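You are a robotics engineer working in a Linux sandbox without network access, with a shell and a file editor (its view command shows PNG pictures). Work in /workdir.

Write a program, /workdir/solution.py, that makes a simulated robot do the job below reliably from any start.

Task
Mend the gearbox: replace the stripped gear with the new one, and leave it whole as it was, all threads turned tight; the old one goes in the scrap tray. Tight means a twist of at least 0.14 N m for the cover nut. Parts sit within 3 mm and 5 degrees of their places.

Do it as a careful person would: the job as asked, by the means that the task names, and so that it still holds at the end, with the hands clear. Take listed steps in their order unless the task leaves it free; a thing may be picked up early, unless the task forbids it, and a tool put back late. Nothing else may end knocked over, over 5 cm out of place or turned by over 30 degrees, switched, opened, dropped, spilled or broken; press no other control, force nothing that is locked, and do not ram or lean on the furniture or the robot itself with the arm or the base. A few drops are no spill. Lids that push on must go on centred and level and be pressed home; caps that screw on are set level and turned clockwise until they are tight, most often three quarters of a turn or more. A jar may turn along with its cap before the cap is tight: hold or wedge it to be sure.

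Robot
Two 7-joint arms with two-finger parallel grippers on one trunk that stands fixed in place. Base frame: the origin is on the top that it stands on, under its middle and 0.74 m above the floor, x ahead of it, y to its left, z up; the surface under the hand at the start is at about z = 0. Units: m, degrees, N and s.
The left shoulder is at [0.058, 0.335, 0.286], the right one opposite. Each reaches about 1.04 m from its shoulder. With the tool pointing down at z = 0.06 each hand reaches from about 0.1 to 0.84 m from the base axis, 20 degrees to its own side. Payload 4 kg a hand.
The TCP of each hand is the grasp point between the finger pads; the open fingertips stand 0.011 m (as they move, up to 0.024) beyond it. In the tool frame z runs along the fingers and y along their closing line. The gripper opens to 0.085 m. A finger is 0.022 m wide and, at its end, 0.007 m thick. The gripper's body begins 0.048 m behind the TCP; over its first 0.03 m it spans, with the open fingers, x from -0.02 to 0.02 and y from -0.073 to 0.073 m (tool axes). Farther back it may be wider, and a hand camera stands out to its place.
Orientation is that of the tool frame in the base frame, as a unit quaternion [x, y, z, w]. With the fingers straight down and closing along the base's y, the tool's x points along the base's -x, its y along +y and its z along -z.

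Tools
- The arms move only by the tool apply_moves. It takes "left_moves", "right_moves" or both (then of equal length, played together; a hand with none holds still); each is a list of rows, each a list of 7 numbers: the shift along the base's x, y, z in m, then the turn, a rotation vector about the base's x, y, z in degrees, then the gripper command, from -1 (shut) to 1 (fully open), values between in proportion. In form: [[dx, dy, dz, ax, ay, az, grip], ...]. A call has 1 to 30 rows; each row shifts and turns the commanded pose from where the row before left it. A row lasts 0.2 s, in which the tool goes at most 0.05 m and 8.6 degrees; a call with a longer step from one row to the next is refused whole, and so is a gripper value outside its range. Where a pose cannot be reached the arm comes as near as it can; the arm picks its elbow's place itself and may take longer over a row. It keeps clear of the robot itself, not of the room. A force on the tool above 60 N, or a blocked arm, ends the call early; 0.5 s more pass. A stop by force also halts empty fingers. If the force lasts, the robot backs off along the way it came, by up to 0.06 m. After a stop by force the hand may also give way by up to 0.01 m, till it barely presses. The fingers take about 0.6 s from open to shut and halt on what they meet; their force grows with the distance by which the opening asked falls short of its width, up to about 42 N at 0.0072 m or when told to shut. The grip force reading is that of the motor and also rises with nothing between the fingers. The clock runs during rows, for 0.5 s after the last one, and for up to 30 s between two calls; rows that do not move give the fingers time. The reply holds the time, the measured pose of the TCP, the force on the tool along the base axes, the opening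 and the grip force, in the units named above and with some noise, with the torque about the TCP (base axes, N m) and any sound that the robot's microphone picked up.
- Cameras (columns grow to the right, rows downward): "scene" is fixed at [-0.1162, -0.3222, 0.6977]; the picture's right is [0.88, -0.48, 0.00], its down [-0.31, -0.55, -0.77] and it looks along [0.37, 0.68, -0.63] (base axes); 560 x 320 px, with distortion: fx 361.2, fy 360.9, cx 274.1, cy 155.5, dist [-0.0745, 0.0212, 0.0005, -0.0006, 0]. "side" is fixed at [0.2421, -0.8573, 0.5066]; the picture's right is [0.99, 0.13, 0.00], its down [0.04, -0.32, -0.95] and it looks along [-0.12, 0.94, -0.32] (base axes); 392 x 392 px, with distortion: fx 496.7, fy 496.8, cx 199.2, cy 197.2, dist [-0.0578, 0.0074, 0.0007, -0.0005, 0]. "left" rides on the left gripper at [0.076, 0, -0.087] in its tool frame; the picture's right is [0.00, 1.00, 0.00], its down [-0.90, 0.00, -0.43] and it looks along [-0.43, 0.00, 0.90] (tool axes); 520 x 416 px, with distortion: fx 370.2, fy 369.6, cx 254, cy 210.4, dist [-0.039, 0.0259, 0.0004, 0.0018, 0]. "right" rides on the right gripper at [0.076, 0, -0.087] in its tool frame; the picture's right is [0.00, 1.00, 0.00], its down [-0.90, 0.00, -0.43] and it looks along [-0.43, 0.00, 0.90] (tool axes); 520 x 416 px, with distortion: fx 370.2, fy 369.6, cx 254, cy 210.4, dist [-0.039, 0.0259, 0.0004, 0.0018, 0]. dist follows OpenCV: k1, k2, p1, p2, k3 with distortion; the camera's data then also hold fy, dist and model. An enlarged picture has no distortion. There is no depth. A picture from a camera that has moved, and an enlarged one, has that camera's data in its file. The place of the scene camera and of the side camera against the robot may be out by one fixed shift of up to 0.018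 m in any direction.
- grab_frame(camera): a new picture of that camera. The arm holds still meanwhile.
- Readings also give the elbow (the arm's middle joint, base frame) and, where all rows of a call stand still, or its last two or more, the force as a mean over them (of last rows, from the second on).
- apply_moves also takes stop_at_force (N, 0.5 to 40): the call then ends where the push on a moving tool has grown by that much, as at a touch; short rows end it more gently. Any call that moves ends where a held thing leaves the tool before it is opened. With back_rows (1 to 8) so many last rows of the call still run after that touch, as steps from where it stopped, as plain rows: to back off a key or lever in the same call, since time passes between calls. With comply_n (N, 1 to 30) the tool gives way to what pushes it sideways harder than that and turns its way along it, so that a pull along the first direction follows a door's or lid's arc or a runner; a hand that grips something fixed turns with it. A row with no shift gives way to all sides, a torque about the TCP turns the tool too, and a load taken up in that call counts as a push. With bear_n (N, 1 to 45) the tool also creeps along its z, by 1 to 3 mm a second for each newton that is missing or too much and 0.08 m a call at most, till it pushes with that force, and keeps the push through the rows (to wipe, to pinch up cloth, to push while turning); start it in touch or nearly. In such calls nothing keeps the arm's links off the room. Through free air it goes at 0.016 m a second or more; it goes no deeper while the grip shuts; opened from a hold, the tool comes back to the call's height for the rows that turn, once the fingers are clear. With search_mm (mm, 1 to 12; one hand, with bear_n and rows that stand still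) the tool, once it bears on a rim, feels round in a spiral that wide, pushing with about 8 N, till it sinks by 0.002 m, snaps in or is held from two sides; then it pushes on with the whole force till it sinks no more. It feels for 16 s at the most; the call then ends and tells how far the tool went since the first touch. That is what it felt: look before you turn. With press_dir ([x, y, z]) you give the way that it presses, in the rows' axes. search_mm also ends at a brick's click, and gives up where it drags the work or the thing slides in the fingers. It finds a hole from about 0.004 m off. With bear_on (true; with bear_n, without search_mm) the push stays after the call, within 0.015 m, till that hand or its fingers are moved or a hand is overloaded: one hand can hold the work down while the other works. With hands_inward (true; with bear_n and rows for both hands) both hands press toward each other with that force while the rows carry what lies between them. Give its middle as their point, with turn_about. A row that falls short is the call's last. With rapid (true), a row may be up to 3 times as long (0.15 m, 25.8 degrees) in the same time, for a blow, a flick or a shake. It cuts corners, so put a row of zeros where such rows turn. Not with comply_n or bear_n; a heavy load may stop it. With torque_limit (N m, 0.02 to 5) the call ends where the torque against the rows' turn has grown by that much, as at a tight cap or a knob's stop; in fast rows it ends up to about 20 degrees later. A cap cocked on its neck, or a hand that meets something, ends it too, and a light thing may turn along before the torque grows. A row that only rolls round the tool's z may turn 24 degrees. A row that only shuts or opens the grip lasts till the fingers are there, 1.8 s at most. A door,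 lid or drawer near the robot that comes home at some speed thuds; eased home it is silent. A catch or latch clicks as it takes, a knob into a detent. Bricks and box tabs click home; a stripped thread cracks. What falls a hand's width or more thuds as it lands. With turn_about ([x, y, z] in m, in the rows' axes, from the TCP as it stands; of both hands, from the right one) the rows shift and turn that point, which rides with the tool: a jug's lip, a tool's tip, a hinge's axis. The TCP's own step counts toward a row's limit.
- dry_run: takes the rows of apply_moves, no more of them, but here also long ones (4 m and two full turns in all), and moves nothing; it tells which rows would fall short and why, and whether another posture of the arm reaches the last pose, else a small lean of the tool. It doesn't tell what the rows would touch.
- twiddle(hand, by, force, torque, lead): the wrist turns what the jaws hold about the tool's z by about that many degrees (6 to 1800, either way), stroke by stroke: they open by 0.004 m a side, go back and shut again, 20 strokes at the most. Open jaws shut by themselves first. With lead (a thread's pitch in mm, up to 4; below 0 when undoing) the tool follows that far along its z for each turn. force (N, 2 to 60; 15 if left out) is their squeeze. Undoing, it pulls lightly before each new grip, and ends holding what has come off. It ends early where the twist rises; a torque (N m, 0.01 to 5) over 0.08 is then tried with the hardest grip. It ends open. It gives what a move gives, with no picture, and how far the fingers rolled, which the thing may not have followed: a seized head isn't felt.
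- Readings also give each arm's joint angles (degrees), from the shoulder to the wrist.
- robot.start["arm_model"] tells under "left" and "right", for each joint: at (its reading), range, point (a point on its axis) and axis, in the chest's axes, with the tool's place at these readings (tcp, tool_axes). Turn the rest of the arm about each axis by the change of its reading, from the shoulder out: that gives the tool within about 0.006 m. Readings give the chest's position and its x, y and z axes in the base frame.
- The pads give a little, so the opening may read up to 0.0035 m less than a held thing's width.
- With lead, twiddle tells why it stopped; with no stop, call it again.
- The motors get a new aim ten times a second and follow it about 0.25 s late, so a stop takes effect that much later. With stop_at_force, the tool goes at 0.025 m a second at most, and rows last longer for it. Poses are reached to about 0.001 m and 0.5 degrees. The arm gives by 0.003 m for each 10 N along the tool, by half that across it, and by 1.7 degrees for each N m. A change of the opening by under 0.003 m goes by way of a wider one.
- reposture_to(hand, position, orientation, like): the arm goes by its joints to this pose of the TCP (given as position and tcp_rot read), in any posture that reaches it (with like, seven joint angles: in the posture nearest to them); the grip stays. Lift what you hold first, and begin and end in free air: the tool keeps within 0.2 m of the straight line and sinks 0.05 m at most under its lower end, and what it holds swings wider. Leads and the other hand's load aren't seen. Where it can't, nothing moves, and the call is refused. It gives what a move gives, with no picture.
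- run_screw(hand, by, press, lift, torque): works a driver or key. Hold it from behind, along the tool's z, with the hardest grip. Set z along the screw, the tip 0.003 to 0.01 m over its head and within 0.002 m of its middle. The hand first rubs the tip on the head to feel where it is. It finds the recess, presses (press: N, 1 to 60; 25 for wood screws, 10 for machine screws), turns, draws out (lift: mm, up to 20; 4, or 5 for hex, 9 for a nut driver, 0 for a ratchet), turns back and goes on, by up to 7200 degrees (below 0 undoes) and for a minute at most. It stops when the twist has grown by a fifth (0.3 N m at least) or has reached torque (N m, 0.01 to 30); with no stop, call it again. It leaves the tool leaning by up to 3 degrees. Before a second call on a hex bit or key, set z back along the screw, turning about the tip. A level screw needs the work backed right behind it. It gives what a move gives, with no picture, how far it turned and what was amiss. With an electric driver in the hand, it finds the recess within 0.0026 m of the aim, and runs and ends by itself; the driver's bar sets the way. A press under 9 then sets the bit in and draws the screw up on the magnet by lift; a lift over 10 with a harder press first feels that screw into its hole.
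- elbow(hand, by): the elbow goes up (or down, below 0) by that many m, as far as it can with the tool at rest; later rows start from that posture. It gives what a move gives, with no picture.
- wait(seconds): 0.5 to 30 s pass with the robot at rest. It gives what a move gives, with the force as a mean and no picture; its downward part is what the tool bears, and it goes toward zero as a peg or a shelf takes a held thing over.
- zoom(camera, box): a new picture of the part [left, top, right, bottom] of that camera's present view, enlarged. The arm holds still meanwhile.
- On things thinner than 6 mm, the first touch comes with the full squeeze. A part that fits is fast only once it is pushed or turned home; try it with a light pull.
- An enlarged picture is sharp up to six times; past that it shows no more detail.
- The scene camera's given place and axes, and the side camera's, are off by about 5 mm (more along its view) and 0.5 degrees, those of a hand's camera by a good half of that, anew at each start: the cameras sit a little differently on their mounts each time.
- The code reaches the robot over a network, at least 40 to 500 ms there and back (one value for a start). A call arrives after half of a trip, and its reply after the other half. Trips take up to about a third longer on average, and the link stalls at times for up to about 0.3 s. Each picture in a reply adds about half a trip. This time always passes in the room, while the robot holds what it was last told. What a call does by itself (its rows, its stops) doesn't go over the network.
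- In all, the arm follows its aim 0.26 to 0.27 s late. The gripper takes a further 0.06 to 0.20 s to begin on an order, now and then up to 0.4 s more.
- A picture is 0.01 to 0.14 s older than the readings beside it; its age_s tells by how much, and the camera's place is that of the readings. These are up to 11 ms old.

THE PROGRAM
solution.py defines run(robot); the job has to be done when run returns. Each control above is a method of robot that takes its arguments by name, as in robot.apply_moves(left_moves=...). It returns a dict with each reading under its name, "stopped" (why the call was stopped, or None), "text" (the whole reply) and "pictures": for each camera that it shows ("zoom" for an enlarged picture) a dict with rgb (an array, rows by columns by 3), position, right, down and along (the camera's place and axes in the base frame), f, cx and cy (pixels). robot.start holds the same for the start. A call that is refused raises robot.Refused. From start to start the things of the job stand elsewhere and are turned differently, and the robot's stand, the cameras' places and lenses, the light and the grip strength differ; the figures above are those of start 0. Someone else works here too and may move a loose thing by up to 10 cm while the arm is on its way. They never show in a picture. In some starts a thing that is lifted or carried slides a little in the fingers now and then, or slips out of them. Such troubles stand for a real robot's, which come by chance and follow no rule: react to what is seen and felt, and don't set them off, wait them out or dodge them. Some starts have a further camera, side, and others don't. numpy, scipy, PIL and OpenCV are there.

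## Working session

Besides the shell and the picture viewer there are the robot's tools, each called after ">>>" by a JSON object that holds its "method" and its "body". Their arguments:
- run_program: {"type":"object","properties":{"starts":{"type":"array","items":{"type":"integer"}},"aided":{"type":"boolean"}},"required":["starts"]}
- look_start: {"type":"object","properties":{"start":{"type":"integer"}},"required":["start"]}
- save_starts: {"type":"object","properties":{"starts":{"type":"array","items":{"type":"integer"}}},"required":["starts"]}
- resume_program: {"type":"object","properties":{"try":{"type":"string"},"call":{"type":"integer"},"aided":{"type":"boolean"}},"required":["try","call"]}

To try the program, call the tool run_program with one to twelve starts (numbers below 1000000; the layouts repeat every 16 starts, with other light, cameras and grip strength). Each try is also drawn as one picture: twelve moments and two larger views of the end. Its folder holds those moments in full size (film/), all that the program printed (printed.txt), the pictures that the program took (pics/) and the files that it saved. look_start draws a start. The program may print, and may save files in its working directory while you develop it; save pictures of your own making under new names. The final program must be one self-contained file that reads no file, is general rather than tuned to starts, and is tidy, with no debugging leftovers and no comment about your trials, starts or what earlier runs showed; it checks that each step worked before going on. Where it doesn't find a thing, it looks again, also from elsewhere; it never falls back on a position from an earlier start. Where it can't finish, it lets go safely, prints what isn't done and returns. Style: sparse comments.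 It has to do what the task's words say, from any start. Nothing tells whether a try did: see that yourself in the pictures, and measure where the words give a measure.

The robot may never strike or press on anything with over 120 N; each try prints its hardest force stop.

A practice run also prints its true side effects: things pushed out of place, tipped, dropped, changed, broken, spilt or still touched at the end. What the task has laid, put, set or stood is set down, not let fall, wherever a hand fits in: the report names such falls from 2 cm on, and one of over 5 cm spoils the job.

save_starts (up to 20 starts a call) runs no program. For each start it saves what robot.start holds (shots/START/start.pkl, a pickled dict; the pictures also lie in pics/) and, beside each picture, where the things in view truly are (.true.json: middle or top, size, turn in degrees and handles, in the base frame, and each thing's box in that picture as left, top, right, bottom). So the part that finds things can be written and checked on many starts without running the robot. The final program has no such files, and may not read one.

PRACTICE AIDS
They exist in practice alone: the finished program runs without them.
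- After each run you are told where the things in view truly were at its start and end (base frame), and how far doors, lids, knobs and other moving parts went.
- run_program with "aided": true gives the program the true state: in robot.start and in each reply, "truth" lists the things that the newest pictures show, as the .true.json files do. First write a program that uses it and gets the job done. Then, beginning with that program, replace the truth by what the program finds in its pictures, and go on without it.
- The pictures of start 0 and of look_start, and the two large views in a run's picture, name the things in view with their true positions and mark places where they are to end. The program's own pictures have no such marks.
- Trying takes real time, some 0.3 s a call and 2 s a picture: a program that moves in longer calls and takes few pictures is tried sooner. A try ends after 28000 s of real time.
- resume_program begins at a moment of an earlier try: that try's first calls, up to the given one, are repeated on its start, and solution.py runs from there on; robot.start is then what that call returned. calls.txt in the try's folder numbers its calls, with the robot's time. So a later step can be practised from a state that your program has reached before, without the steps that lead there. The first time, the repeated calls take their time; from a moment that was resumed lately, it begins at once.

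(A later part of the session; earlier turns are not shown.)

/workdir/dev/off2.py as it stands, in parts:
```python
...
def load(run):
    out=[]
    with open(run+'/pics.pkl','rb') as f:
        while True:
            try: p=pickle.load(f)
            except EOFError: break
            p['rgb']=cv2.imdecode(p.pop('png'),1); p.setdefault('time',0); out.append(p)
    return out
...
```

>>> {"method": "run_program", "body": {"starts": [94,110,106,101,96,97,98,99,100,102,103,104], "aided": true}}

```text
start 94: the program ran to its end; ended at 668 s after 374 calls; force stops 0; side effects: none; picture: runs/053_start94/film.png
truly, at the start (base frame, m): new gear middle [0.066, 0.245, 0.024], turned -143.0 degrees; clutch spindle middle [0.16, 0.173, 0.057], turned -90.0 degrees; gear cover middle [0.16, 0.19, 0.058], turned -90.0 degrees; cover nut middle [0.16, 0.228, 0.069], turned -90.0 degrees; scrap tray top [0.121, 0.0, 0.004], turned -64.0 degrees; gearbox leaflet middle [0.367, 0.194, 0.133], turned -88.0 degrees; scrap tray middle [0.121, 0.0, 0.013], turned -64.0 degrees; gear block middle [0.17, 0.335, 0.009], turned -90.0 degrees; former cheek middle [0.213, -0.192, 0.02], turned -88.0 degrees
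truly, at the end (base frame, m): new gear middle [0.16, 0.197, 0.046], turned -139.0 degrees; clutch spindle middle [0.16, 0.172, 0.057], turned -106.0 degrees; gear cover middle [0.16, 0.189, 0.058], turned -90.0 degrees; cover nut middle [0.16, 0.228, 0.069], turned -26.0 degrees; stripped gear middle [0.121, 0.0, 0.028], turned -59.0 degrees; scrap tray top [0.121, 0.0, 0.004], turned -64.0 degrees; gearbox leaflet middle [0.367, 0.194, 0.133], turned -88.0 degrees; gear block middle [0.17, 0.335, 0.009], turned -90.0 degrees; scrap tray middle [0.121, 0.0, 0.013], turned -64.0 degrees; former cheek middle [0.125, -0.192, 0.02], turned -90.0 degrees; former cheek middle [0.213, -0.192, 0.02], turned -88.0 degrees; cheek rest middle [0.125, -0.192, 0.009], turned -90.0 degrees; former cheek middle [0.037, -0.192, 0.02], turned -92.0 degrees
The gearbox is mended.
sim 668 s, real 1109 s, 374 calls

start 110: the program ran to its end; ended at 679 s after 370 calls; force stops 0; side effects: none; picture: runs/053_start110/film.png
truly, at the start (base frame, m): new gear middle [0.066, 0.245, 0.024], turned -143.0 degrees; clutch spindle middle [0.16, 0.173, 0.057], turned -90.0 degrees; gear cover middle [0.16, 0.19, 0.058], turned -90.0 degrees; cover nut middle [0.16, 0.228, 0.069], turned -90.0 degrees; stripped gear middle [0.16, 0.197, 0.046], turned -90.0 degrees; scrap tray top [0.121, 0.0, 0.004], turned -64.0 degrees; gearbox leaflet middle [0.367, 0.194, 0.133], turned -88.0 degrees; scrap tray middle [0.121, 0.0, 0.013], turned -64.0 degrees; former cheek middle [0.213, -0.192, 0.02], turned -88.0 degrees; gear block middle [0.17, 0.335, 0.009], turned -90.0 degrees; former cheek middle [0.125, -0.192, 0.02], turned -90.0 degrees
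truly, at the end (base frame, m): new gear middle [0.16, 0.197, 0.046], turned -138.0 degrees; clutch spindle middle [0.16, 0.173, 0.057], turned -105.0 degrees; gear cover middle [0.16, 0.19, 0.058], turned -90.0 degrees; cover nut middle [0.16, 0.228, 0.069], turned 10.0 degrees; stripped gear middle [0.121, 0.001, 0.028], turned -45.0 degrees; scrap tray top [0.121, 0.0, 0.004], turned -64.0 degrees; gearbox leaflet middle [0.367, 0.194, 0.133], turned -88.0 degrees; gear block middle [0.17, 0.335, 0.009], turned -90.0 degrees; scrap tray middle [0.121, 0.0, 0.013], turned -64.0 degrees; former cheek middle [0.125, -0.192, 0.02], turned -90.0 degrees; former cheek middle [0.213, -0.192, 0.02], turned -88.0 degrees; cheek rest middle [0.125, -0.192, 0.009], turned -90.0 degrees; former cheek middle [0.037, -0.192, 0.02], turned -92.0 degrees
The gearbox is mended.
sim 679 s, real 1063 s, 370 calls

start 106: the program ran to its end; ended at 835 s after 360 calls; force stops 0; side effects: none; picture: runs/053_start106/film.png
truly, at the start (base frame, m): new gear middle [0.064, 0.218, 0.024], turned -33.0 degrees; clutch spindle middle [0.16, 0.173, 0.057], turned -90.0 degrees; gear cover middle [0.16, 0.19, 0.058], turned -90.0 degrees; cover nut middle [0.16, 0.228, 0.069], turned -90.0 degrees; stripped gear middle [0.16, 0.197, 0.046], turned -90.0 degrees; scrap tray top [0.126, 0.012, 0.004], turned -117.0 degrees; gearbox leaflet middle [0.356, 0.119, 0.133], turned -91.0 degrees; former cheek middle [0.213, -0.192, 0.02], turned -88.0 degrees; scrap tray middle [0.126, 0.012, 0.013], turned -117.0 degrees; gear block middle [0.17, 0.335, 0.009], turned -90.0 degrees; former cheek middle [0.125, -0.192, 0.02], turned -90.0 degrees; coil former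 leaflet middle [0.384, -0.36, 0.133], turned -90.0 degrees; cheek rest middle [0.125, -0.192, 0.009], turned -90.0 degrees
truly, at the end (base frame, m): new gear middle [0.16, 0.197, 0.046], turned -50.0 degrees; clutch spindle middle [0.16, 0.172, 0.057], turned -91.0 degrees; gear cover middle [0.159, 0.19, 0.058], turned -90.0 degrees; cover nut middle [0.16, 0.228, 0.069], turned 34.0 degrees; stripped gear middle [0.125, 0.012, 0.028], turned -61.0 degrees; scrap tray top [0.126, 0.012, 0.004], turned -117.0 degrees; gearbox leaflet middle [0.356, 0.119, 0.133], turned -91.0 degrees; gear block middle [0.17, 0.335, 0.009], turned -90.0 degrees; scrap tray middle [0.126, 0.012, 0.013], turned -117.0 degrees; former cheek middle [0.125, -0.192, 0.02], turned -90.0 degrees; former cheek middle [0.213, -0.192, 0.02], turned -88.0 degrees; cheek rest middle [0.125, -0.192, 0.009], turned -90.0 degrees; former cheek middle [0.037, -0.192, 0.02], turned -92.0 degrees
The gearbox is mended.
sim 835 s, real 1309 s, 360 calls

start 101: the program ran to its end; ended at 718 s after 424 calls; force stops 0; side effects: none; picture: runs/053_start101/film.png
truly, at the start (base frame, m): new gear middle [0.229, 0.103, 0.024], turned -15.0 degrees; clutch spindle middle [0.16, 0.223, 0.057], turned -90.0 degrees; gear cover middle [0.16, 0.24, 0.058], turned -90.0 degrees; cover nut middle [0.16, 0.278, 0.069], turned -90.0 degrees; stripped gear middle [0.16, 0.247, 0.046], turned -90.0 degrees; scrap tray top [0.071, 0.169, 0.004], turned -8.0 degrees; gearbox leaflet middle [0.385, 0.264, 0.133], turned -88.0 degrees; former cheek middle [0.213, -0.142, 0.02], turned -88.0 degrees; gear block middle [0.17, 0.385, 0.009], turned -90.0 degrees; coil former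 leaflet middle [0.384, -0.31, 0.133], turned -90.0 degrees; former cheek middle [0.125, -0.142, 0.02], turned -90.0 degrees; cheek rest middle [0.125, -0.142, 0.009], turned -90.0 degrees
truly, at the end (base frame, m): new gear middle [0.16, 0.247, 0.046], turned -15.0 degrees; clutch spindle middle [0.16, 0.222, 0.057], turned -92.0 degrees; gear cover middle [0.16, 0.24, 0.058], turned -90.0 degrees; cover nut middle [0.16, 0.278, 0.069], turned -139.0 degrees; stripped gear middle [0.072, 0.17, 0.028], turned -92.0 degrees; scrap tray top [0.071, 0.169, 0.004], turned -8.0 degrees; scrap tray middle [0.071, 0.169, 0.013], turned -8.0 degrees; gear block middle [0.17, 0.385, 0.009], turned -90.0 degrees; gearbox leaflet middle [0.385, 0.264, 0.133], turned -88.0 degrees; former cheek middle [0.125, -0.142, 0.02], turned -90.0 degrees; former cheek middle [0.213, -0.142, 0.02], turned -88.0 degrees; cheek rest middle [0.125, -0.142, 0.009], turned -90.0 degrees; former cheek middle [0.037, -0.142, 0.02], turned -92.0 degrees
The gearbox is mended.
sim 718 s, real 1089 s, 424 calls

start 96: the program ran to its end; ended at 647 s after 381 calls; force stops 0; side effects: none; picture: runs/053_start96/film.png
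truly, at the start (base frame, m): new gear middle [0.262, 0.419, 0.024], turned -95.0 degrees; clutch spindle middle [0.16, 0.173, 0.057], turned -90.0 degrees; gear cover middle [0.16, 0.19, 0.058], turned -90.0 degrees; cover nut middle [0.16, 0.228, 0.069], turned -90.0 degrees; stripped gear middle [0.16, 0.197, 0.046], turned -90.0 degrees; scrap tray top [0.177, 0.039, 0.004], turned -106.0 degrees; gearbox leaflet middle [0.391, 0.153, 0.133], turned -90.0 degrees; scrap tray middle [0.177, 0.039, 0.013], turned -106.0 degrees; gear block middle [0.17, 0.335, 0.009], turned -90.0 degrees; former cheek middle [0.213, -0.192, 0.02], turned -88.0 degrees
truly, at the end (base frame, m): new gear middle [0.16, 0.197, 0.046], turned -95.0 degrees; clutch spindle middle [0.16, 0.172, 0.057], turned -90.0 degrees; gear cover middle [0.16, 0.19, 0.058], turned -90.0 degrees; cover nut middle [0.16, 0.228, 0.069], turned 9.0 degrees; stripped gear middle [0.177, 0.04, 0.028], turned -90.0 degrees; scrap tray top [0.177, 0.039, 0.004], turned -106.0 degrees; gear block middle [0.17, 0.335, 0.009], turned -90.0 degrees; scrap tray middle [0.177, 0.039, 0.013], turned -106.0 degrees; gearbox leaflet middle [0.391, 0.153, 0.133], turned -90.0 degrees; former cheek middle [0.125, -0.192, 0.02], turned -90.0 degrees; former cheek middle [0.213, -0.192, 0.02], turned -88.0 degrees; cheek rest middle [0.125, -0.192, 0.009], turned -90.0 degrees; former cheek middle [0.037, -0.192, 0.02], turned -92.0 degrees
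There is no way to put the cover down.
The gearbox is mended.
sim 647 s, real 1000 s, 381 calls

start 97: the program ran to its end; ended at 838 s after 382 calls; force stops 0; side effects: none; picture: runs/053_start97/film.png
truly, at the start (base frame, m): new gear middle [0.239, 0.323, 0.024], turned 78.0 degrees; clutch spindle middle [0.16, 0.173, 0.057], turned -90.0 degrees; gear cover middle [0.16, 0.19, 0.058], turned -90.0 degrees; cover nut middle [0.16, 0.228, 0.069], turned -90.0 degrees; stripped gear middle [0.16, 0.197, 0.046], turned -90.0 degrees; scrap tray top [0.011, 0.18, 0.004], turned 171.0 degrees; gearbox leaflet middle [0.39, 0.182, 0.133], turned -89.0 degrees; gear block middle [0.17, 0.335, 0.009], turned -90.0 degrees; former cheek middle [0.213, -0.192, 0.02], turned -88.0 degrees
truly, at the end (base frame, m): new gear middle [0.16, 0.197, 0.046], turned 91.0 degrees; clutch spindle middle [0.16, 0.172, 0.057], turned -89.0 degrees; gear cover middle [0.159, 0.189, 0.058], turned -91.0 degrees; cover nut middle [0.16, 0.228, 0.069], turned 39.0 degrees; stripped gear middle [0.013, 0.18, 0.028], turned -90.0 degrees; scrap tray top [0.011, 0.18, 0.004], turned 171.0 degrees; gear block middle [0.17, 0.335, 0.009], turned -90.0 degrees; scrap tray middle [0.011, 0.18, 0.013], turned 171.0 degrees; gearbox leaflet middle [0.39, 0.182, 0.133], turned -89.0 degrees; former cheek middle [0.213, -0.192, 0.02], turned -88.0 degrees; cheek rest middle [0.125, -0.192, 0.009], turned -90.0 degrees; former cheek middle [0.037, -0.192, 0.02], turned -92.0 degrees
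The gearbox is mended.
sim 838 s, real 1246 s, 382 calls

start 98: the program ran to its end; ended at 861 s after 468 calls; force stops 0; side effects: none; picture: runs/053_start98/film.png
truly, at the start (base frame, m): new gear middle [0.241, 0.186, 0.024], turned 70.0 degrees; clutch spindle middle [0.16, 0.173, 0.057], turned -90.0 degrees; gear cover middle [0.16, 0.19, 0.058], turned -90.0 degrees; cover nut middle [0.16, 0.228, 0.069], turned -90.0 degrees; stripped gear middle [0.16, 0.197, 0.046], turned -90.0 degrees; gearbox leaflet middle [0.391, 0.178, 0.133], turned -90.0 degrees; former cheek middle [0.213, -0.192, 0.02], turned -88.0 degrees; gear block middle [0.17, 0.335, 0.009], turned -90.0 degrees; former cheek middle [0.125, -0.192, 0.02], turned -90.0 degrees
truly, at the end (base frame, m): new gear middle [0.16, 0.197, 0.046], turned 87.0 degrees; clutch spindle middle [0.16, 0.173, 0.057], turned -90.0 degrees; gear cover middle [0.16, 0.191, 0.058], turned -90.0 degrees; cover nut middle [0.16, 0.228, 0.069], turned 38.0 degrees; stripped gear middle [0.045, 0.172, 0.028], turned -91.0 degrees; scrap tray top [0.044, 0.172, 0.004], turned -12.0 degrees; scrap tray middle [0.044, 0.172, 0.013], turned -12.0 degrees; gear block middle [0.17, 0.335, 0.009], turned -90.0 degrees; gearbox leaflet middle [0.391, 0.178, 0.133], turned -90.0 degrees; former cheek middle [0.125, -0.192, 0.02], turned -90.0 degrees; former cheek middle [0.213, -0.192, 0.02], turned -88.0 degrees; cheek rest middle [0.125, -0.192, 0.009], turned -90.0 degrees; former cheek middle [0.037, -0.192, 0.02], turned -92.0 degrees
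The new gear is not where it was.
The new gear is not where it was.
The new gear is not where it was.
The gearbox is mended.
sim 860 s, real 1373 s, 468 calls

start 99: the program ran to its end; ended at 672 s after 369 calls; force stops 0; side effects: none; picture: runs/053_start99/film.png
truly, at the start (base frame, m): new gear middle [0.237, 0.304, 0.024], turned 177.0 degrees; clutch spindle middle [0.16, 0.173, 0.057], turned -90.0 degrees; gear cover middle [0.16, 0.19, 0.058], turned -90.0 degrees; cover nut middle [0.16, 0.228, 0.069], turned -90.0 degrees; stripped gear middle [0.16, 0.197, 0.046], turned -90.0 degrees; scrap tray top [0.141, 0.032, 0.004], turned -103.0 degrees; gearbox leaflet middle [0.384, 0.193, 0.133], turned -89.0 degrees; scrap tray middle [0.141, 0.032, 0.013], turned -103.0 degrees; former cheek middle [0.213, -0.192, 0.02], turned -88.0 degrees; former cheek middle [0.125, -0.192, 0.02], turned -90.0 degrees; coil former leaflet middle [0.384, -0.36, 0.133], turned -90.0 degrees; cheek rest middle [0.125, -0.192, 0.009], turned -90.0 degrees
truly, at the end (base frame, m): new gear middle [0.16, 0.197, 0.046], turned -177.0 degrees; clutch spindle middle [0.16, 0.173, 0.057], turned -90.0 degrees; gear cover middle [0.16, 0.19, 0.058], turned -90.0 degrees; cover nut middle [0.16, 0.228, 0.069], turned 43.0 degrees; stripped gear middle [0.141, 0.032, 0.028], turned -90.0 degrees; scrap tray top [0.141, 0.032, 0.004], turned -103.0 degrees; gear block middle [0.17, 0.335, 0.009], turned -90.0 degrees; gearbox leaflet middle [0.384, 0.193, 0.133], turned -89.0 degrees; scrap tray middle [0.141, 0.032, 0.013], turned -103.0 degrees; former cheek middle [0.125, -0.192, 0.02], turned -90.0 degrees; former cheek middle [0.213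, -0.192, 0.02], turned -88.0 degrees; cheek rest middle [0.125, -0.192, 0.009], turned -90.0 degrees; former cheek middle [0.037, -0.192, 0.02], turned -92.0 degrees
The gearbox is mended.
sim 672 s, real 1039 s, 369 calls

start 100: the program ran to its end; ended at 751 s after 371 calls; force stops 0; side effects: none; picture: runs/053_start100/film.png
truly, at the start (base frame, m): new gear middle [0.05, 0.146, 0.024], turned -16.0 degrees; clutch spindle middle [0.16, 0.173, 0.057], turned -90.0 degrees; gear cover middle [0.16, 0.19, 0.058], turned -90.0 degrees; cover nut middle [0.16, 0.228, 0.069], turned -90.0 degrees; stripped gear middle [0.16, 0.197, 0.046], turned -90.0 degrees; scrap tray top [0.123, 0.037, 0.004], turned -91.0 degrees; gearbox leaflet middle [0.36, 0.206, 0.133], turned -85.0 degrees; gear block middle [0.17, 0.335, 0.009], turned -90.0 degrees; former cheek middle [0.213, -0.192, 0.02], turned -88.0 degrees; scrap tray middle [0.123, 0.037, 0.013], turned -91.0 degrees; coil former leaflet middle [0.384, -0.36, 0.133], turned -90.0 degrees; former cheek middle [0.125, -0.192, 0.02], turned -90.0 degrees
truly, at the end (base frame, m): new gear middle [0.16, 0.197, 0.046], turned 0.0 degrees; clutch spindle middle [0.16, 0.173, 0.057], turned -90.0 degrees; gear cover middle [0.16, 0.19, 0.058], turned -90.0 degrees; cover nut middle [0.16, 0.228, 0.069], turned 38.0 degrees; stripped gear middle [0.124, 0.038, 0.028], turned -90.0 degrees; scrap tray top [0.123, 0.037, 0.004], turned -91.0 degrees; gearbox leaflet middle [0.36, 0.206, 0.133], turned -85.0 degrees; gear block middle [0.17, 0.335, 0.009], turned -90.0 degrees; scrap tray middle [0.123, 0.037, 0.013], turned -91.0 degrees; former cheek middle [0.125, -0.192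, 0.02], turned -90.0 degrees; former cheek middle [0.213, -0.192, 0.02], turned -88.0 degrees; cheek rest middle [0.125, -0.192, 0.009], turned -90.0 degrees; former cheek middle [0.037, -0.192, 0.02], turned -92.0 degrees
The gearbox is mended.
sim 751 s, real 1140 s, 371 calls

start 102: the program ran to its end; ended at 678 s after 379 calls; force stops 0; side effects: none; picture: runs/053_start102/film.png
truly, at the start (base frame, m): new gear middle [0.249, 0.389, 0.024], turned -141.0 degrees; clutch spindle middle [0.16, 0.173, 0.057], turned -90.0 degrees; gear cover middle [0.16, 0.19, 0.058], turned -90.0 degrees; cover nut middle [0.16, 0.228, 0.069], turned -90.0 degrees; stripped gear middle [0.16, 0.197, 0.046], turned -90.0 degrees; scrap tray top [0.209, 0.003, 0.004], turned -124.0 degrees; gearbox leaflet middle [0.389, 0.204, 0.133], turned -90.0 degrees; scrap tray middle [0.209, 0.003, 0.013], turned -124.0 degrees; former cheek middle [0.213, -0.192, 0.02], turned -88.0 degrees; former cheek middle [0.125, -0.192, 0.02], turned -90.0 degrees; cheek rest middle [0.125, -0.192, 0.009], turned -90.0 degrees; coil former leaflet middle [0.384, -0.36, 0.133], turned -90.0 degrees
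truly, at the end (base frame, m): new gear middle [0.16, 0.197, 0.046], turned -136.0 degrees; clutch spindle middle [0.16, 0.173, 0.057], turned -90.0 degrees; gear cover middle [0.159, 0.19, 0.058], turned -90.0 degrees; cover nut middle [0.16, 0.228, 0.069], turned 33.0 degrees; stripped gear middle [0.209, 0.003, 0.028], turned -89.0 degrees; scrap tray top [0.209, 0.003, 0.004], turned -124.0 degrees; gear block middle [0.17, 0.335, 0.009], turned -90.0 degrees; gearbox leaflet middle [0.389, 0.204, 0.133], turned -90.0 degrees; scrap tray middle [0.209, 0.003, 0.013], turned -124.0 degrees; former cheek middle [0.125, -0.192, 0.02], turned -90.0 degrees; former cheek middle [0.213, -0.192, 0.02], turned -88.0 degrees; cheek rest middle [0.125, -0.192, 0.009], turned -90.0 degrees; former cheek middle [0.037, -0.192, 0.02], turned -92.0 degrees
The gearbox is mended.
sim 678 s, real 1068 s, 379 calls

start 103: the program ran to its end; ended at 724 s after 386 calls; force stops 0; side effects: none; picture: runs/053_start103/film.png
truly, at the start (base frame, m): new gear middle [0.085, 0.101, 0.024], turned -32.0 degrees; clutch spindle middle [0.16, 0.173, 0.057], turned -90.0 degrees; gear cover middle [0.16, 0.19, 0.058], turned -90.0 degrees; cover nut middle [0.16, 0.228, 0.069], turned -90.0 degrees; stripped gear middle [0.16, 0.197, 0.046], turned -90.0 degrees; scrap tray top [0.168, -0.001, 0.004], turned -79.0 degrees; gearbox leaflet middle [0.379, 0.157, 0.133], turned -90.0 degrees; scrap tray middle [0.168, -0.001, 0.013], turned -79.0 degrees; former cheek middle [0.213, -0.192, 0.02], turned -88.0 degrees; gear block middle [0.17, 0.335, 0.009], turned -90.0 degrees; coil former leaflet middle [0.384, -0.36, 0.133], turned -90.0 degrees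; former cheek middle [0.125, -0.192, 0.02], turned -90.0 degrees
truly, at the end (base frame, m): new gear middle [0.16, 0.197, 0.046], turned -26.0 degrees; clutch spindle middle [0.16, 0.173, 0.057], turned -90.0 degrees; gear cover middle [0.16, 0.19, 0.058], turned -91.0 degrees; cover nut middle [0.16, 0.228, 0.069], turned 34.0 degrees; stripped gear middle [0.168, 0.001, 0.028], turned -90.0 degrees; scrap tray top [0.168, -0.001, 0.004], turned -79.0 degrees; gearbox leaflet middle [0.379, 0.157, 0.133], turned -90.0 degrees; gear block middle [0.17, 0.335, 0.009], turned -90.0 degrees; scrap tray middle [0.168, -0.001, 0.013], turned -79.0 degrees; former cheek middle [0.125, -0.192, 0.02], turned -90.0 degrees; former cheek middle [0.213, -0.192, 0.02], turned -88.0 degrees; cheek rest middle [0.125, -0.192, 0.009], turned -90.0 degrees; former cheek middle [0.037, -0.192, 0.02], turned -92.0 degrees
The gearbox is mended.
sim 724 s, real 1194 s, 386 calls

start 104: the program ran to its end; ended at 684 s after 386 calls; force stops 0; side effects: none; picture: runs/053_start104/film.png
truly, at the start (base frame, m): new gear middle [0.242, 0.301, 0.024], turned -83.0 degrees; clutch spindle middle [0.16, 0.173, 0.057], turned -90.0 degrees; gear cover middle [0.16, 0.19, 0.058], turned -90.0 degrees; cover nut middle [0.16, 0.228, 0.069], turned -90.0 degrees; stripped gear middle [0.16, 0.197, 0.046], turned -90.0 degrees; scrap tray top [0.175, 0.06, 0.004], turned 11.0 degrees; gearbox leaflet middle [0.384, 0.19, 0.133], turned -90.0 degrees; scrap tray middle [0.175, 0.06, 0.013], turned 11.0 degrees; former cheek middle [0.213, -0.192, 0.02], turned -88.0 degrees; gear block middle [0.17, 0.335, 0.009], turned -90.0 degrees; former cheek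 middle [0.125, -0.192, 0.02], turned -90.0 degrees; cheek rest middle [0.125, -0.192, 0.009], turned -90.0 degrees; coil former leaflet middle [0.384, -0.36, 0.133], turned -90.0 degrees
truly, at the end (base frame, m): new gear middle [0.16, 0.197, 0.046], turned -71.0 degrees; clutch spindle middle [0.16, 0.173, 0.057], turned -90.0 degrees; gear cover middle [0.159, 0.19, 0.058], turned -90.0 degrees; cover nut middle [0.16, 0.228, 0.069], turned 37.0 degrees; stripped gear middle [0.174, 0.059, 0.028], turned -91.0 degrees; scrap tray top [0.175, 0.06, 0.004], turned 11.0 degrees; scrap tray middle [0.175, 0.06, 0.013], turned 11.0 degrees; gearbox leaflet middle [0.384, 0.19, 0.133], turned -90.0 degrees; gear block middle [0.17, 0.335, 0.009], turned -90.0 degrees; former cheek middle [0.125, -0.192, 0.02], turned -90.0 degrees; former cheek middle [0.213, -0.192, 0.02], turned -88.0 degrees; cheek rest middle [0.125, -0.192, 0.009], turned -90.0 degrees; former cheek middle [0.037, -0.192, 0.02], turned -92.0 degrees
The gearbox is mended.
sim 684 s, real 1089 s, 386 calls
```

```bash
cd /workdir; for s in 94 110 106 101 96 97 98 99 100 102 103 104; do echo "== $s"; n=$(grep -n "== slip" runs/053_start$s/log.txt | tail -1 | cut -d: -f1); tail -n +$((n-6)) runs/053_start$s/log.txt | grep -E "torq|twist|nut gap" | sed -E 's/\[[-0-9. ]+\] y/y/; s/E\[[^]]*\]//; s/F\[[^]]*\]//' | cut -c1-150; done
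```

```text
== 94
349 app17 t599.2 y-134.8 l0.3  M[0.04, -0.01, -0.06] w20.0 g34 torq=0.08  nut[160, 228, 69] y-4 t0 stopped in row 6 (right hand): the torque grew by t
# nut gap -0.4219 0.78 err [-0.3, -0.9, -0.4] t0/0
353 app30 t613.5 y-218.7 l0.1  M[0.06, -0.03, 0.13] w20.0 g33 torq=0.25  nut[160, 228, 69] y-20 t0 
# twist 0.13
358 app30 t629.8 y-218.8 l0.2  M[0.13, -0.04, 0.17] w19.8 g34 torq=0.25  nut[160, 228, 69] y-23 t0 
# twist 0.17
362 app30 t643.6 y-219.2 l0.1  M[0.08, -0.01, 0.11] w20.0 g34 torq=0.25  nut[160, 228, 69] y-25 t0 
# twist 0.11
366 app30 t658.9 y-219.2 l-0.0  M[0.09, -0.04, 0.12] w20.2 g34 torq=0.25  nut[160, 228, 69] y-26 t0 
# twist 0.12
# nut gap -0.8557 0.84 err [-0.5, -0.8, -0.9] t0/0
== 110
341 app17 t595.7 y-285.2 l0.1  M[0.0, 0.1, -0.05] w19.8 g29 torq=0.08  nut[160, 228, 69] y74 t0 
344 app17 t603.4 y-136.2 l0.3  M[-0.01, -0.02, -0.1] w20.0 g29 torq=0.08  nut[160, 227, 69] y29 t0 stopped in row 6 (right hand): the torque grew by t
# nut gap 0.0867 0.81 err [-0.0, 0.8, 0.1] t0/0
348 app30 t616.6 y-218.8 l0.3  M[-0.02, -0.03, 0.12] w20.0 g29 torq=0.25  nut[160, 228, 69] y17 t0 
# twist 0.12
351 app30 t629.3 y-218.6 l0.3  M[0.01, -0.05, 0.15] w20.0 g29 torq=0.25  nut[160, 228, 69] y15 t0 
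# twist 0.15
354 app30 t642.8 y-219.3 l0.3  M[0.08, -0.09, 0.06] w20.1 g29 torq=0.25  nut[160, 228, 69] y13 t0 
# twist 0.06
359 app30 t658.4 y-219.0 l0.1  M[0.05, 0.01, 0.13] w20.1 g28 torq=0.25  nut[160, 228, 69] y11 t0 
# twist 0.13
362 app30 t669.7 y-219.0 l0.2  M[0.03, 0.09, 0.07] w20.2 g29 torq=0.25  nut[160, 227, 69] y10 t0 
# twist 0.07
# nut gap 0.0995 0.83 err [-0.3, -0.1, 0.1] t0/0
== 106
330 app17 t733.3 y-285.3 l-0.4  M[0.04, -0.04, -0.01] w20.1 g30 torq=0.08  nut[160, 228, 69] y101 t0 
333 app17 t742.5 y-141.1 l0.2  M[0.02, -0.08, -0.08] w20.0 g30 torq=0.08  nut[160, 228, 69] y56 t0 stopped in row 6 (right hand): the torque grew by t
# nut gap -0.9479 0.78 err [-0.5, -0.6, -0.9] t0/0
337 app30 t758.1 y-218.3 l-0.0  M[0.07, -0.02, 0.16] w20.1 g30 torq=0.25  nut[160, 228, 69] y40 t0 
# twist 0.16
340 app30 t772.7 y-218.9 l-0.0  M[0.1, -0.02, 0.14] w19.8 g30 torq=0.25  nut[160, 228, 69] y38 t0 
# twist 0.14
344 app30 t788.2 y-219.3 l0.4  M[0.02, 0.02, 0.17] w20.0 g30 torq=0.25  nut[160, 228, 69] y37 t0 
# twist 0.17
349 app30 t805.2 y-218.8 l-0.0  M[0.03, -0.03, 0.14] w20.2 g30 torq=0.25  spind[160, 172, 57] y-91 t0 nut[160, 228, 69] y35 t0 
# twist 0.14
352 app30 t821.3 y-219.0 l0.3  M[0.11, -0.06, 0.17] w19.9 g30 torq=0.25  nut[160, 228, 69] y34 t0 
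# twist 0.17
# nut gap -0.9064 0.83 err [-0.4, -0.5, -0.9] t0/0
== 101
406 app10 t681.5 y-270.2 l-0.2  M[0.05, -0.15, 0.01] w20.0 g41 torq=0.08  nut[160, 278, 69] y-4 t0 
409 app11 t689.9 y-266.0 l-0.2  M[-0.02, 0.05, -0.07] w19.9 g41 torq=0.08  nut[160, 278, 69] y-120 t0 stopped in row 11 (right hand): the torque grew 
# nut gap 0.1659 0.82 err [-0.2, -0.4, 0.2] t0/0
413 app30 t702.5 y-216.0 l-0.3  M[-0.06, 0.04, -0.09] w20.0 g42 torq=0.25  nut[160, 278, 69] y-139 t0 stopped in row 20 (right hand): the torque grew 
# twist -0.09
416 app30 t707.6 y-182.2 l-0.2  M[0.08, 0.01, -0.22] w20.4 g41 torq=0.25  stopped in row 3 (right hand): the torque grew by the amount asked; the comm
# twist -0.22
# nut gap -0.2345 0.84 err [-0.3, -0.5, -0.2] t0/0
== 96
366 app17 t621.8 y-137.5 l0.3  M[-0.05, 0.02, -0.06] w20.1 g43 torq=0.08  nut[160, 227, 69] y29 t0 stopped in row 6 (right hand): the torque grew by t
# nut gap -0.5069 0.77 err [-0.4, 0.4, -0.5] t0/0
370 app30 t632.2 y-188.1 l0.2  M[0.14, -0.04, -0.19] w20.0 g43 torq=0.25  nut[160, 228, 69] y10 t0 stopped in row 16 (right hand): the torque grew by 
# twist -0.19
373 app30 t636.5 y-160.0 l0.2  M[0.11, -0.06, -0.09] w20.0 g42 torq=0.25  nut[160, 228, 69] y9 t0 stopped in row 3 (right hand): the torque grew by th
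# twist -0.09
# nut gap -0.4903 0.84 err [-0.5, -0.5, -0.5] t0/0
== 97
348 app17 t733.2 y-138.5 l0.3  M[0.0, -0.06, -0.06] w20.0 g22 torq=0.08  nut[160, 228, 69] y60 t0 stopped in row 6 (right hand): the torque grew by th
# nut gap -0.9454 0.79 err [-0.1, -1.2, -0.9] t0/0
352 app30 t747.4 y-218.8 l0.3  M[0.09, -0.06, 0.11] w19.9 g23 torq=0.25  nut[160, 228, 69] y46 t0 
# twist 0.11
356 app30 t763.8 y-218.6 l0.2  M[0.09, -0.05, 0.11] w19.7 g23 torq=0.25  nut[160, 228, 69] y44 t0 
# twist 0.11
360 app30 t778.6 y-219.5 l0.4  M[-0.04, 0.03, 0.0] w19.8 g23 torq=0.25  nut[160, 228, 69] y43 t0 
# twist 0.0
365 app30 t794.5 y-218.9 l0.1  M[0.1, 0.01, 0.14] w20.1 g23 torq=0.25  nut[160, 228, 69] y41 t0 
# twist 0.14
369 app30 t809.2 y-218.6 l0.3  M[0.08, 0.02, 0.14] w20.0 g23 torq=0.25  cover[159, 189, 58] y-91 t0 nut[160, 228, 69] y40 t0 
# twist 0.14
374 app30 t825.6 y-219.2 l0.0  M[0.02, 0.03, 0.14] w20.2 g23 torq=0.25  nut[160, 228, 69] y39 t0 
# twist 0.14
# nut gap -0.4893 0.83 err [-0.1, -1.2, -0.5] t0/0
== 98
445 app17 t793.1 y-140.8 l1.1  M[0.04, -0.03, -0.01] w19.9 g30 torq=0.08  nut[160, 228, 69] y57 t0 stopped in row 6 (right hand): the torque grew by t
# nut gap -0.8651 0.78 err [-0.1, -0.5, -0.9] t0/0
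449 app30 t806.3 y-218.6 l0.9  M[0.03, 0.02, 0.1] w20.0 g30 torq=0.25  nut[160, 227, 69] y44 t0 
# twist 0.1
452 app30 t820.7 y-219.0 l0.8  M[0.05, -0.02, 0.08] w20.0 g29 torq=0.25  nut[160, 228, 69] y42 t0 
# twist 0.08
456 app30 t836.0 y-218.9 l1.2  M[0.02, -0.05, 0.16] w20.2 g29 torq=0.25  nut[160, 228, 69] y40 t0 
# twist 0.16
460 app30 t850.4 y-218.9 l0.9  M[0.03, 0.0, 0.18] w19.7 g30 torq=0.25  nut[160, 228, 69] y38 t0 
# twist 0.18
# nut gap -0.7164 0.83 err [-0.2, -0.5, -0.7] t0/0
== 99
344 app17 t605.1 y-143.1 l-0.4  M[-0.07, -0.06, -0.07] w20.1 g33 torq=0.08  nut[160, 228, 69] y63 t0 stopped in row 6 (right hand): the torque grew by
# nut gap -0.4991 0.79 err [-0.0, -0.5, -0.5] t0/0
348 app30 t618.9 y-218.5 l-0.8  M[0.1, -0.01, 0.17] w19.9 g34 torq=0.25  cover[160, 190, 58] y-90 t0 nut[160, 228, 69] y50 t0 
# twist 0.17
355 app30 t636.4 y-219.0 l-0.4  M[-0.06, 0.03, 0.17] w20.0 g34 torq=0.25  nut[160, 228, 69] y47 t0 
# twist 0.17
358 app30 t650.9 y-219.0 l-0.5  M[0.1, -0.09, 0.15] w19.9 g34 torq=0.25  nut[160, 228, 69] y45 t0 
# twist 0.15
361 app30 t662.9 y-218.9 l-0.6  M[0.07, -0.04, 0.17] w19.8 g33 torq=0.25  nut[160, 228, 69] y43 t0 
# twist 0.17
# nut gap -0.1406 0.85 err [-0.0, -0.5, -0.1] t0/0
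== 100
340 app17 t660.1 y-145.1 l0.8  M[-0.07, -0.06, -0.05] w19.7 g22 torq=0.08  nut[160, 227, 69] y53 t0 stopped in row 6 (right hand): the torque grew by 
# nut gap -0.8339 0.75 err [-0.3, -0.3, -0.8] t0/0
345 app30 t674.1 y-218.7 l1.0  M[-0.01, 0.01, 0.07] w20.0 g23 torq=0.25  nut[160, 228, 69] y44 t0 
# twist 0.07
349 app30 t687.9 y-219.2 l0.8  M[0.0, 0.03, 0.04] w20.0 g23 torq=0.25  nut[160, 227, 69] y42 t0 
# twist 0.04
353 app30 t701.8 y-218.9 l0.7  M[0.01, 0.01, 0.08] w20.2 g23 torq=0.25  nut[160, 228, 69] y41 t0 
# twist 0.08
356 app30 t714.8 y-219.0 l0.6  M[0.0, 0.06, 0.05] w20.1 g22 torq=0.25  nut[160, 227, 69] y39 t0 
# twist 0.05
360 app30 t728.3 y-219.1 l0.8  M[0.03, -0.02, 0.1] w20.1 g23 torq=0.25  nut[160, 227, 69] y38 t0 
# twist 0.1
363 app30 t739.8 y-219.1 l0.9  M[0.08, -0.05, 0.09] w19.9 g22 torq=0.25  
# twist 0.09
# nut gap -0.2752 0.83 err [-0.3, -0.3, -0.3] t0/0
== 102
347 app17 t590.5 y-137.8 l0.3  M[-0.02, -0.04, -0.02] w20.1 g29 torq=0.08  nut[160, 228, 69] y57 t0 stopped in row 6 (right hand): the torque grew by 
# nut gap 0.2443 0.79 err [-0.0, -0.6, 0.2] t0/0
352 app30 t605.7 y-218.5 l-0.1  M[0.02, 0.09, 0.11] w20.2 g29 torq=0.25  nut[160, 228, 69] y41 t0 
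# twist 0.11
358 app30 t622.1 y-219.2 l0.4  M[0.06, 0.04, 0.08] w19.9 g29 torq=0.25  nut[160, 228, 69] y39 t0 
# twist 0.08
362 app30 t637.4 y-219.2 l0.3  M[0.1, -0.03, 0.16] w20.1 g30 torq=0.25  nut[160, 228, 69] y36 t0 
# twist 0.16
367 app30 t654.2 y-218.9 l0.4  M[0.02, 0.0, 0.14] w20.0 g28 torq=0.25  nut[160, 228, 69] y35 t0 
# twist 0.14
371 app30 t670.0 y-219.3 l0.1  M[0.04, 0.01, 0.12] w19.9 g29 torq=0.25  nut[160, 228, 69] y33 t0 
# twist 0.12
# nut gap -0.36 0.77 err [0.1, -0.5, -0.4] t0/0
== 103
355 app16 t633.5 y-144.3 l-0.1  M[-0.02, -0.03, -0.12] w20.1 g25 torq=0.08  nut[160, 227, 69] y54 t0 stopped in row 6 (right hand): the torque grew by
# nut gap -0.4143 0.79 err [0.2, -0.4, -0.4] t0/0
360 app30 t648.4 y-218.5 l-0.1  M[-0.07, 0.02, 0.08] w20.1 g25 torq=0.25  nut[160, 228, 69] y41 t0 
# twist 0.08
363 app30 t661.1 y-218.8 l-0.1  M[0.09, -0.04, 0.17] w20.0 g24 torq=0.25  nut[160, 228, 69] y40 t0 
# twist 0.17
367 app30 t674.2 y-219.0 l0.0  M[-0.07, 0.05, 0.07] w20.1 g25 torq=0.25  nut[160, 228, 69] y38 t0 
# twist 0.07
370 app30 t687.5 y-219.2 l-0.3  M[0.17, -0.1, 0.08] w20.1 g25 torq=0.25  nut[160, 228, 69] y37 t0 
# twist 0.08
374 app30 t701.3 y-219.0 l0.1  M[-0.05, 0.06, 0.1] w19.9 g25 torq=0.25  nut[160, 228, 69] y35 t0 
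# twist 0.1
378 app30 t714.3 y-218.8 l-0.2  M[0.04, 0.03, 0.09] w20.1 g25 torq=0.25  cover[160, 190, 58] y-91 t0 nut[160, 228, 69] y34 t0 
# twist 0.09
# nut gap -0.751 0.74 err [0.2, -0.4, -0.8] t0/0
== 104
346 app17 t584.8 y-138.8 l0.4  M[-0.03, -0.08, -0.01] w19.7 g21 torq=0.08  nut[160, 228, 69] y58 t0 stopped in row 6 (right hand): the torque grew by 
# nut gap -0.5474 0.76 err [-0.1, -0.7, -0.5] t0/0
352 app30 t597.0 y-218.9 l-0.2  M[0.04, -0.05, 0.09] w20.0 g21 torq=0.25  nut[160, 228, 69] y47 t0 
# twist 0.09
357 app30 t609.2 y-218.9 l0.2  M[0.02, -0.01, 0.12] w20.0 g21 torq=0.25  cover[159, 190, 58] y-90 t0 nut[160, 228, 69] y45 t0 
# twist 0.12
361 app30 t620.1 y-219.0 l0.2  M[0.13, -0.02, 0.09] w20.1 g21 torq=0.25  nut[160, 228, 69] y43 t0 
# twist 0.09
365 app30 t634.0 y-219.3 l0.5  M[0.01, 0.0, 0.08] w19.9 g20 torq=0.25  nut[160, 228, 69] y41 t0 
# twist 0.08
369 app30 t647.8 y-218.8 l0.2  M[0.08, -0.01, 0.12] w20.0 g21 torq=0.25  nut[160, 228, 69] y39 t0 
# twist 0.12
374 app30 t661.6 y-219.4 l0.5  M[0.05, 0.01, 0.06] w20.3 g20 torq=0.25  nut[160, 228, 69] y38 t0 
# twist 0.06
378 app30 t675.0 y-218.7 l0.1  M[0.08, -0.04, 0.11] w20.1 g21 torq=0.25  nut[160, 228, 69] y37 t0 
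# twist 0.11
# nut gap -0.0056 0.74 err [-0.5, -0.6, -0.0] t0/0
```

```bash
cd /workdir && grep "^#" runs/053_start96/log.txt | cut -c1-160 | head -60; echo; grep "^#" runs/053_start98/log.txt | cut -c1-160 | sed -n 1,90p
```

```text
# calibrated 5 0.6459 [0.1597, 0.1895, -0.0] 90.2163 [-0.0007, 0.0016, -0.0015, 0.0001, 0.0053, -0.0072]
# chart scrap tray [('0.52 0.61', 'err [0.0, -0.0, -0.5] t0/0'), ('0.52 0.61', 'err [0.0, -0.0, -0.5] t0/0')]
# chart new gear [('0.42 0.62', 'err [-1.8, -2.1, 0.0] t0/0'), ('0.15 0.53', 'err [48.2, -306.8, 0.0] t0/0')]
# == unscrew
# span -285 -90
# turned 2307.9369
# == set down nut
# held nut 0.80 err [0.2, -0.4, -0.1] t0/1 change [-0.1, -0.0, 0.0]
# short 0.0007
# look nut 0.83 err [-0.0, 0.4, 0.0] t0/0
# == pick cover
# look cover 0.61 err [-0.5, 0.3, -0.0] t0/0
# held cover 0.58 err [-0.6, 0.4, 0.0] t1/0 change [-0.0, 0.3, 0.0]
# == set down cover
# held cover 0.65 err [-0.4, -0.4, -1.6] t1/1 change [-0.0, -0.0, 1.5]
# short -1.5136
# look cover 0.72 err [0.1, -0.5, -0.0] t0/0
# == pick spindle
# look spindle 0.68 err [-0.3, -0.6, -0.5] t0/0
# held spindle 0.64 err [0.7, -0.3, -0.5] t0/1 change [0.6, -0.0, 0.0]
# == put in cover
# held spindle 0.71 err [-0.2, -1.1, -0.3] t1/0 change [0.0, -0.0, 0.0]
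# look cover 0.76 err [-0.3, 0.0, -0.0] t0/0
# short -0.1047
# look spindle 0.68 err [-0.7, -0.0, -1.5] t0/0
# == pick stripped gear
# look stripped gear 0.69 err [-0.4, -0.1, -0.0] t1/0
# held stripped gear 0.68 err [-1.0, 0.0, -0.0] t0/1 change [-0.5, 0.3, 0.0]
# == put in scrap tray
# held stripped gear 0.67 err [-0.5, -0.1, -0.3] t0/1 change [-0.0, 0.2, 0.0]
# look scrap tray 0.83 err [-0.1, 0.6, -0.5] t0/0
# short -0.3027
# look stripped gear 0.68 err [-0.9, -0.4, 0.0] t0/0
# == pick new gear
# look new gear 0.66 err [-0.4, -0.4, -0.0] t0/0
# held new gear 0.68 err [0.5, -0.3, 0.0] t0/1 change [0.9, -0.0, 0.0]
# == seat new gear
# held new gear 0.55 err [-0.5, -1.5, -0.6] t0/0 change [0.1, 0.0, 0.0]
# short -0.1088
# look new gear 0.55 err [-0.9, 0.4, -0.0] t2/0
# == pick spindle
# look spindle 0.68 err [-0.6, 0.2, -1.5] t0/0
# held spindle 0.71 err [0.3, -0.2, -1.5] t0/1 change [0.5, 0.0, 0.0]
# == seat spindle
# held spindle 0.70 err [-0.3, -0.4, -1.4] t0/1 change [-0.0, 0.0, 0.0]
# short -0.7966
# look spindle 0.67 err [0.0, -0.7, -0.5] t0/0
# == pick cover
# look cover 0.72 err [-0.2, -0.6, -0.0] t0/0
# held cover 0.70 err [-0.5, 0.1, -0.0] t1/0 change [0.1, 0.2, 0.0]
# == seat cover
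# == set down cover
# held cover 0.64 err [-0.1, 0.2, 0.5] t0/1 change [-0.6, 0.3, 0.0]
# short -0.4102
# look cover 0.72 err [-0.6, -0.3, 0.0] t0/0
# TROUBLE there is no way to put the cover down
# == pick cover
# look cover 0.73 err [-0.6, -0.3, 0.0] t0/0
# held cover 0.72 err [-0.1, -0.4, 0.0] t0/0 change [-0.2, 0.2, 0.0]
# == seat cover

# calibrated 5 0.6278 [0.1599, 0.1896, -0.0] 90.141 [0.0005, 0.0004, -0.005, -0.0023, 0.0013, -0.0028]
# chart scrap tray [('0.50 0.62', 'err [-0.8, -1.2, -0.5] t0/0'), ('0.50 0.62', 'err [-0.8, -1.2, -0.5] t0/0')]
# chart new gear [('0.33 0.70', 'err [-0.4, -0.8, 0.0] t0/0'), ('0.13 0.54', 'err [69.1, -47.3, 0.0] t0/0')]
# == unscrew
# span -285 -90
# turned 2307.4275
# == set down nut
# held nut 0.82 err [0.5, 0.7, 0.2] t0/0 change [-0.1, 0.2, 0.0]
# short 0.0042
# look nut 0.84 err [0.0, 0.3, 0.0] t0/0
# == pick cover
# look cover 0.59 err [-0.4, 0.1, -0.0] t0/0
# held cover 0.56 err [0.0, -0.3, 0.0] t1/0 change [0.4, 0.3, 0.0]
# == set down cover
# held cover 0.66 err [0.2, -0.0, -0.2] t1/1 change [-0.0, -0.3, 0.0]
# short -0.401
# look cover 0.68 err [-0.3, -0.4, -0.0] t0/0
# == pick spindle
# look spindle 0.63 err [-0.3, -0.7, -0.5] t0/0
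# held spindle 0.64 err [-0.3, -1.2, -0.5] t0/0 change [0.7, 0.1, 0.0]
# == put in cover
# held spindle 0.67 err [-0.2, -0.7, -0.3] t0/0 change [0.1, 0.0, 0.0]
# look cover 0.71 err [-0.2, 0.3, -0.0] t0/0
# short -0.0995
# look spindle 0.66 err [-0.5, -0.3, -1.5] t0/0
# == pick stripped gear
# look stripped gear 0.68 err [-0.6, -0.3, -0.0] t0/0
# held stripped gear 0.56 err [-0.5, -0.4, 0.0] t1/0 change [-0.1, 0.2, 0.0]
# == put in scrap tray
# held stripped gear 0.61 err [0.0, -0.1, -0.1] t0/0 change [-0.1, 0.2, 0.0]
# look scrap tray 0.81 err [-0.3, -0.3, -0.5] t0/0
# short 0.1108
# look stripped gear 0.66 err [-0.5, -0.5, 0.0] t0/0
# == pick new gear
# look new gear 0.11 err [-15.3, 69.2, 4.0] t0/37
# TROUBLE the new gear is not where it was
# == find new gear
# lying 0.28 err [-4.6, 13.6, 4.0] t0/37
# lying 0.46 err [-0.3, 0.9, 0.7] t37/37
# watch 0.58 err [-0.0, -0.2, 0.7] t37/37
# velocity [0.4698, -1.2161, 0.0] 0.55 0.54
# inspect new gear 0.66 err [-4.2, 9.6, 0.7] t37/37 
# == pick new gear
# look new gear 0.45 err [-0.6, -0.3, 0.7] t37/37
# track [0.2704, -0.7388, -0.0] early by 6.3
# look new gear 0.44 err [-0.6, -0.2, 0.7] t37/37
# track [0.0054, 0.0377, -0.0] early by 3.0
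# look new gear 0.42 err [-0.5, -0.2, 0.7] t37/37
# TROUBLE the new gear is not where it was
# == find new gear
# lying 0.47 err [-1.1, -1.1, 0.7] t37/37
# watch 0.56 err [-0.5, -0.4, 0.7] t37/37
# velocity [0.0355, -0.0069, 0.0] 0.53 0.53
# inspect new gear 0.64 err [-0.4, -0.3, 0.7] t37/37 
# == pick new gear
# look new gear 0.42 err [-0.4, 0.1, 0.7] t37/37
# TROUBLE the new gear is not where it was
# == find new gear
# lying 0.46 err [-1.1, -1.2, 0.7] t37/37
# watch 0.56 err [-0.6, -0.4, 0.7] t37/37
# velocity [0.0088, -0.0024, 0.0] 0.53 0.53
# inspect new gear 0.64 err [-0.6, -0.2, 0.7] t37/37 
# == pick new gear
# look new gear 0.63 err [-0.7, -0.2, 0.7] t37/37
# held new gear 0.58 err [0.0, -0.8, -0.4] t37/37 change [0.6, 0.0, 0.0]
# == seat new gear
# held new gear 0.52 err [-0.1, -0.7, -1.1] t0/0 change [0.1, 0.2, 0.0]
# short -0.3108
# look new gear 0.55 err [-0.3, -0.0, -0.0] t0/0
# == pick spindle
# look spindle 0.65 err [-0.3, -0.4, -1.5] t0/0
# held spindle 0.67 err [-0.2, -0.8, -1.5] t0/1 change [0.6, 0.0, 0.0]
# == seat spindle
# held spindle 0.72 err [-0.6, 0.0, -1.1] t1/1 change [0.1, 0.0, 0.0]
# short -1.2037
# look spindle 0.67 err [-0.0, 0.1, -0.5] t1/0
# == pick cover
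# look cover 0.68 err [-0.7, -1.2, -0.0] t0/0
# held cover 0.69 err [-0.7, -0.9, 0.0] t1/0 change [-0.2, 0.2, 0.0]
# == seat cover
# held cover 0.64 err [-0.3, -0.7, -0.4] t0/1 change [-0.1, 0.2, 0.0]
# short -0.0004
# look cover 0.57 err [-0.0, -0.6, -0.0] t0/0
# == pick nut
# look nut 0.83 err [-0.3, -0.2, 0.0] t0/0
# held nut 0.81 err [-0.1, -0.4, -0.0] t0/0 change [0.1, 0.2, 0.0]
# == seat nut
# held nut 0.78 err [0.1, 0.1, -0.3] t1/0 change [-0.0, 0.2, 0.0]
# short 0.1018
# == tighten
```

```bash
cd /workdir && grep -l -E "torque_limit|twiddle" dev/*.py; ls runs | sed 's/_start.*//' | uniq -c | tr '\n' ' '; python3 - <<'E'
import pickle
f=open('runs/053_start104/pics.pkl','rb')
while True:
    try: p=pickle.load(f)
    except EOFError: break
print(p['truth']['nut'])
E
```

```text
dev/e11.py
dev/e12.py
dev/e13.py
dev/e15.py
dev/e3.py
dev/e4.py
dev/job0.py
      1 002       1 003       1 004       1 005       1 006       1 007       1 008       1 009       1 010       1 011       1 012       1 013       1 014       1 015       1 016       1 017       1 018       6 019       1 020       2 021       2 022       1 023       1 024       2 025       2 026       2 027       2 028      12 029       7 030       2 031      12 032       1 034      12 035       1 036       1 037       1 038       1 039      12 040       6 041       1 042       1 043       4 044       1 045      12 046      12 047       1 048       1 049      10 050       8 051       6 052      12 053 {'name': 'cover nut', 'centre': [0.16, 0.228, 0.069], 'size': [0.02, 0.02, 0.014], 'yaw': 37.0, 'tilt': 0, 'foot_top_z': [0.062, 0.076]}
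```

```bash
cd /workdir && grep -n "== seat cover" runs/053_start96/log.txt; awk '/== seat cover/{c++} c>=1' runs/053_start96/log.txt | head -24 | cut -c1-330
```

```text
299:# == seat cover
336:# == seat cover
# == seat cover
# == set down cover
249 dry ok
250 app5 t404.9 [109.9 -59.9 75.0] y-240.1 l-0.9 F[0.3, 0.0, -0.8] M[-0.02, -0.01, -0.02] w54.0 g43  E[6, -17, 68] cover[110, -60, 58] y-60 t1 
251 app1 t405.7 [110.7 -60.2 71.0] y-240.1 l-0.9 F[0.0, 0.8, -0.7] M[0.03, 0.0, 0.01] w54.0 g43 stop=4 E[6, -16, 68] cover[111, -60, 54] y-60 t1 
252 pic held cover
# held cover 0.64 err [-0.1, 0.2, 0.5] t0/1 change [-0.6, 0.3, 0.0]
253 app10 t409.1 [110.2 -59.9 24.4] y-240.0 l-0.4 F[-0.3, 0.8, -0.6] M[0.06, -0.01, 0.03] w54.0 g42 stop=4 E[9, -11, 64] cover[110, -60, 8] y-60 t0 
254 app1 t409.9 [110.8 -60.7 23.0] y-240.0 l-0.4 F[0.5, 0.7, -0.5] M[0.03, -0.02, 0.03] w54.0 g43  E[9, -11, 65] cover[111, -61, 6] y-60 t0 
255 app1 t410.7 [111.9 -59.0 24.5] y-240.0 l-0.3 F[-0.1, 0.1, 0.7] M[-0.04, -0.03, 0.02] w54.0 g42  E[9, -11, 64] cover[112, -59, 8] y-60 t0 
256 app1 t411.5 [110.7 -60.6 24.1] y-240.0 l-0.3 F[0.1, 0.2, 0.0] M[-0.01, -0.01, 0.01] w54.0 g42  E[9, -11, 64] cover[111, -61, 7] y-60 t0 
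257 app4 t412.9 [110.3 -61.4 20.6] y-240.1 l-0.1 F[-0.1, 0.2, 0.6] M[0.03, 0.03, -0.03] w54.0 g43 stop=3 E[9, -11, 64] cover[110, -62, 4] y-60 t0 stopped in row 4 (right hand): the force on the tool changed by as much as was asked; the commanded pose now lies on the row's line, as far along as the tool got
# short -0.4102
258 app1 t413.9 [109.5 -60.9 20.7] y-240.1 l-0.1 F[-0.2, 0.1, 0.0] M[-0.05, -0.01, -0.01] w66.3 g0  E[9, -11, 64] cover[110, -61, 4] y-60 t0 
259 app3 t415.2 [109.7 -61.0 51.5] y-240.1 l-0.3 F[-0.4, -1.2, -0.6] M[-0.01, 0.0, 0.0] w66.3 g0  E[7, -14, 66] 
260 pic look cover
# look cover 0.72 err [-0.6, -0.3, 0.0] t0/0
# TROUBLE there is no way to put the cover down
261 app1 t416.8 [109.7 -61.2 51.0] y-240.1 l-0.1 F[-1.1, 0.1, -0.6] M[0.0, -0.02, 0.0] w74.3 g0  E[6, -14, 66] 
262 app8 t419.0 [110.2 -61.1 86.4] y-240.0 l-0.1 F[0.0, 0.1, 0.9] M[0.01, 0.01, 0.03] w74.3 g0 stop=10 E[5, -18, 68] 
263 dry ok
264 app8 t421.8 [190.2 120.6 139.8] y-240.1 l-0.2 F[-0.2, 0.4, 0.2] M[0.03, 0.01, -0.01] w74.3 g0  E[7, -10, 64] forme[37, -192, 20] y-92 t0 
# == pick cover
265 app1 t423.3 [190.0 120.5 139.9] y-240.1 l-0.3 F[-0.3, -0.2, 0.4] M[0.0, -0.02, 0.01] w66.3 g0  E[7, -10, 64] 
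```

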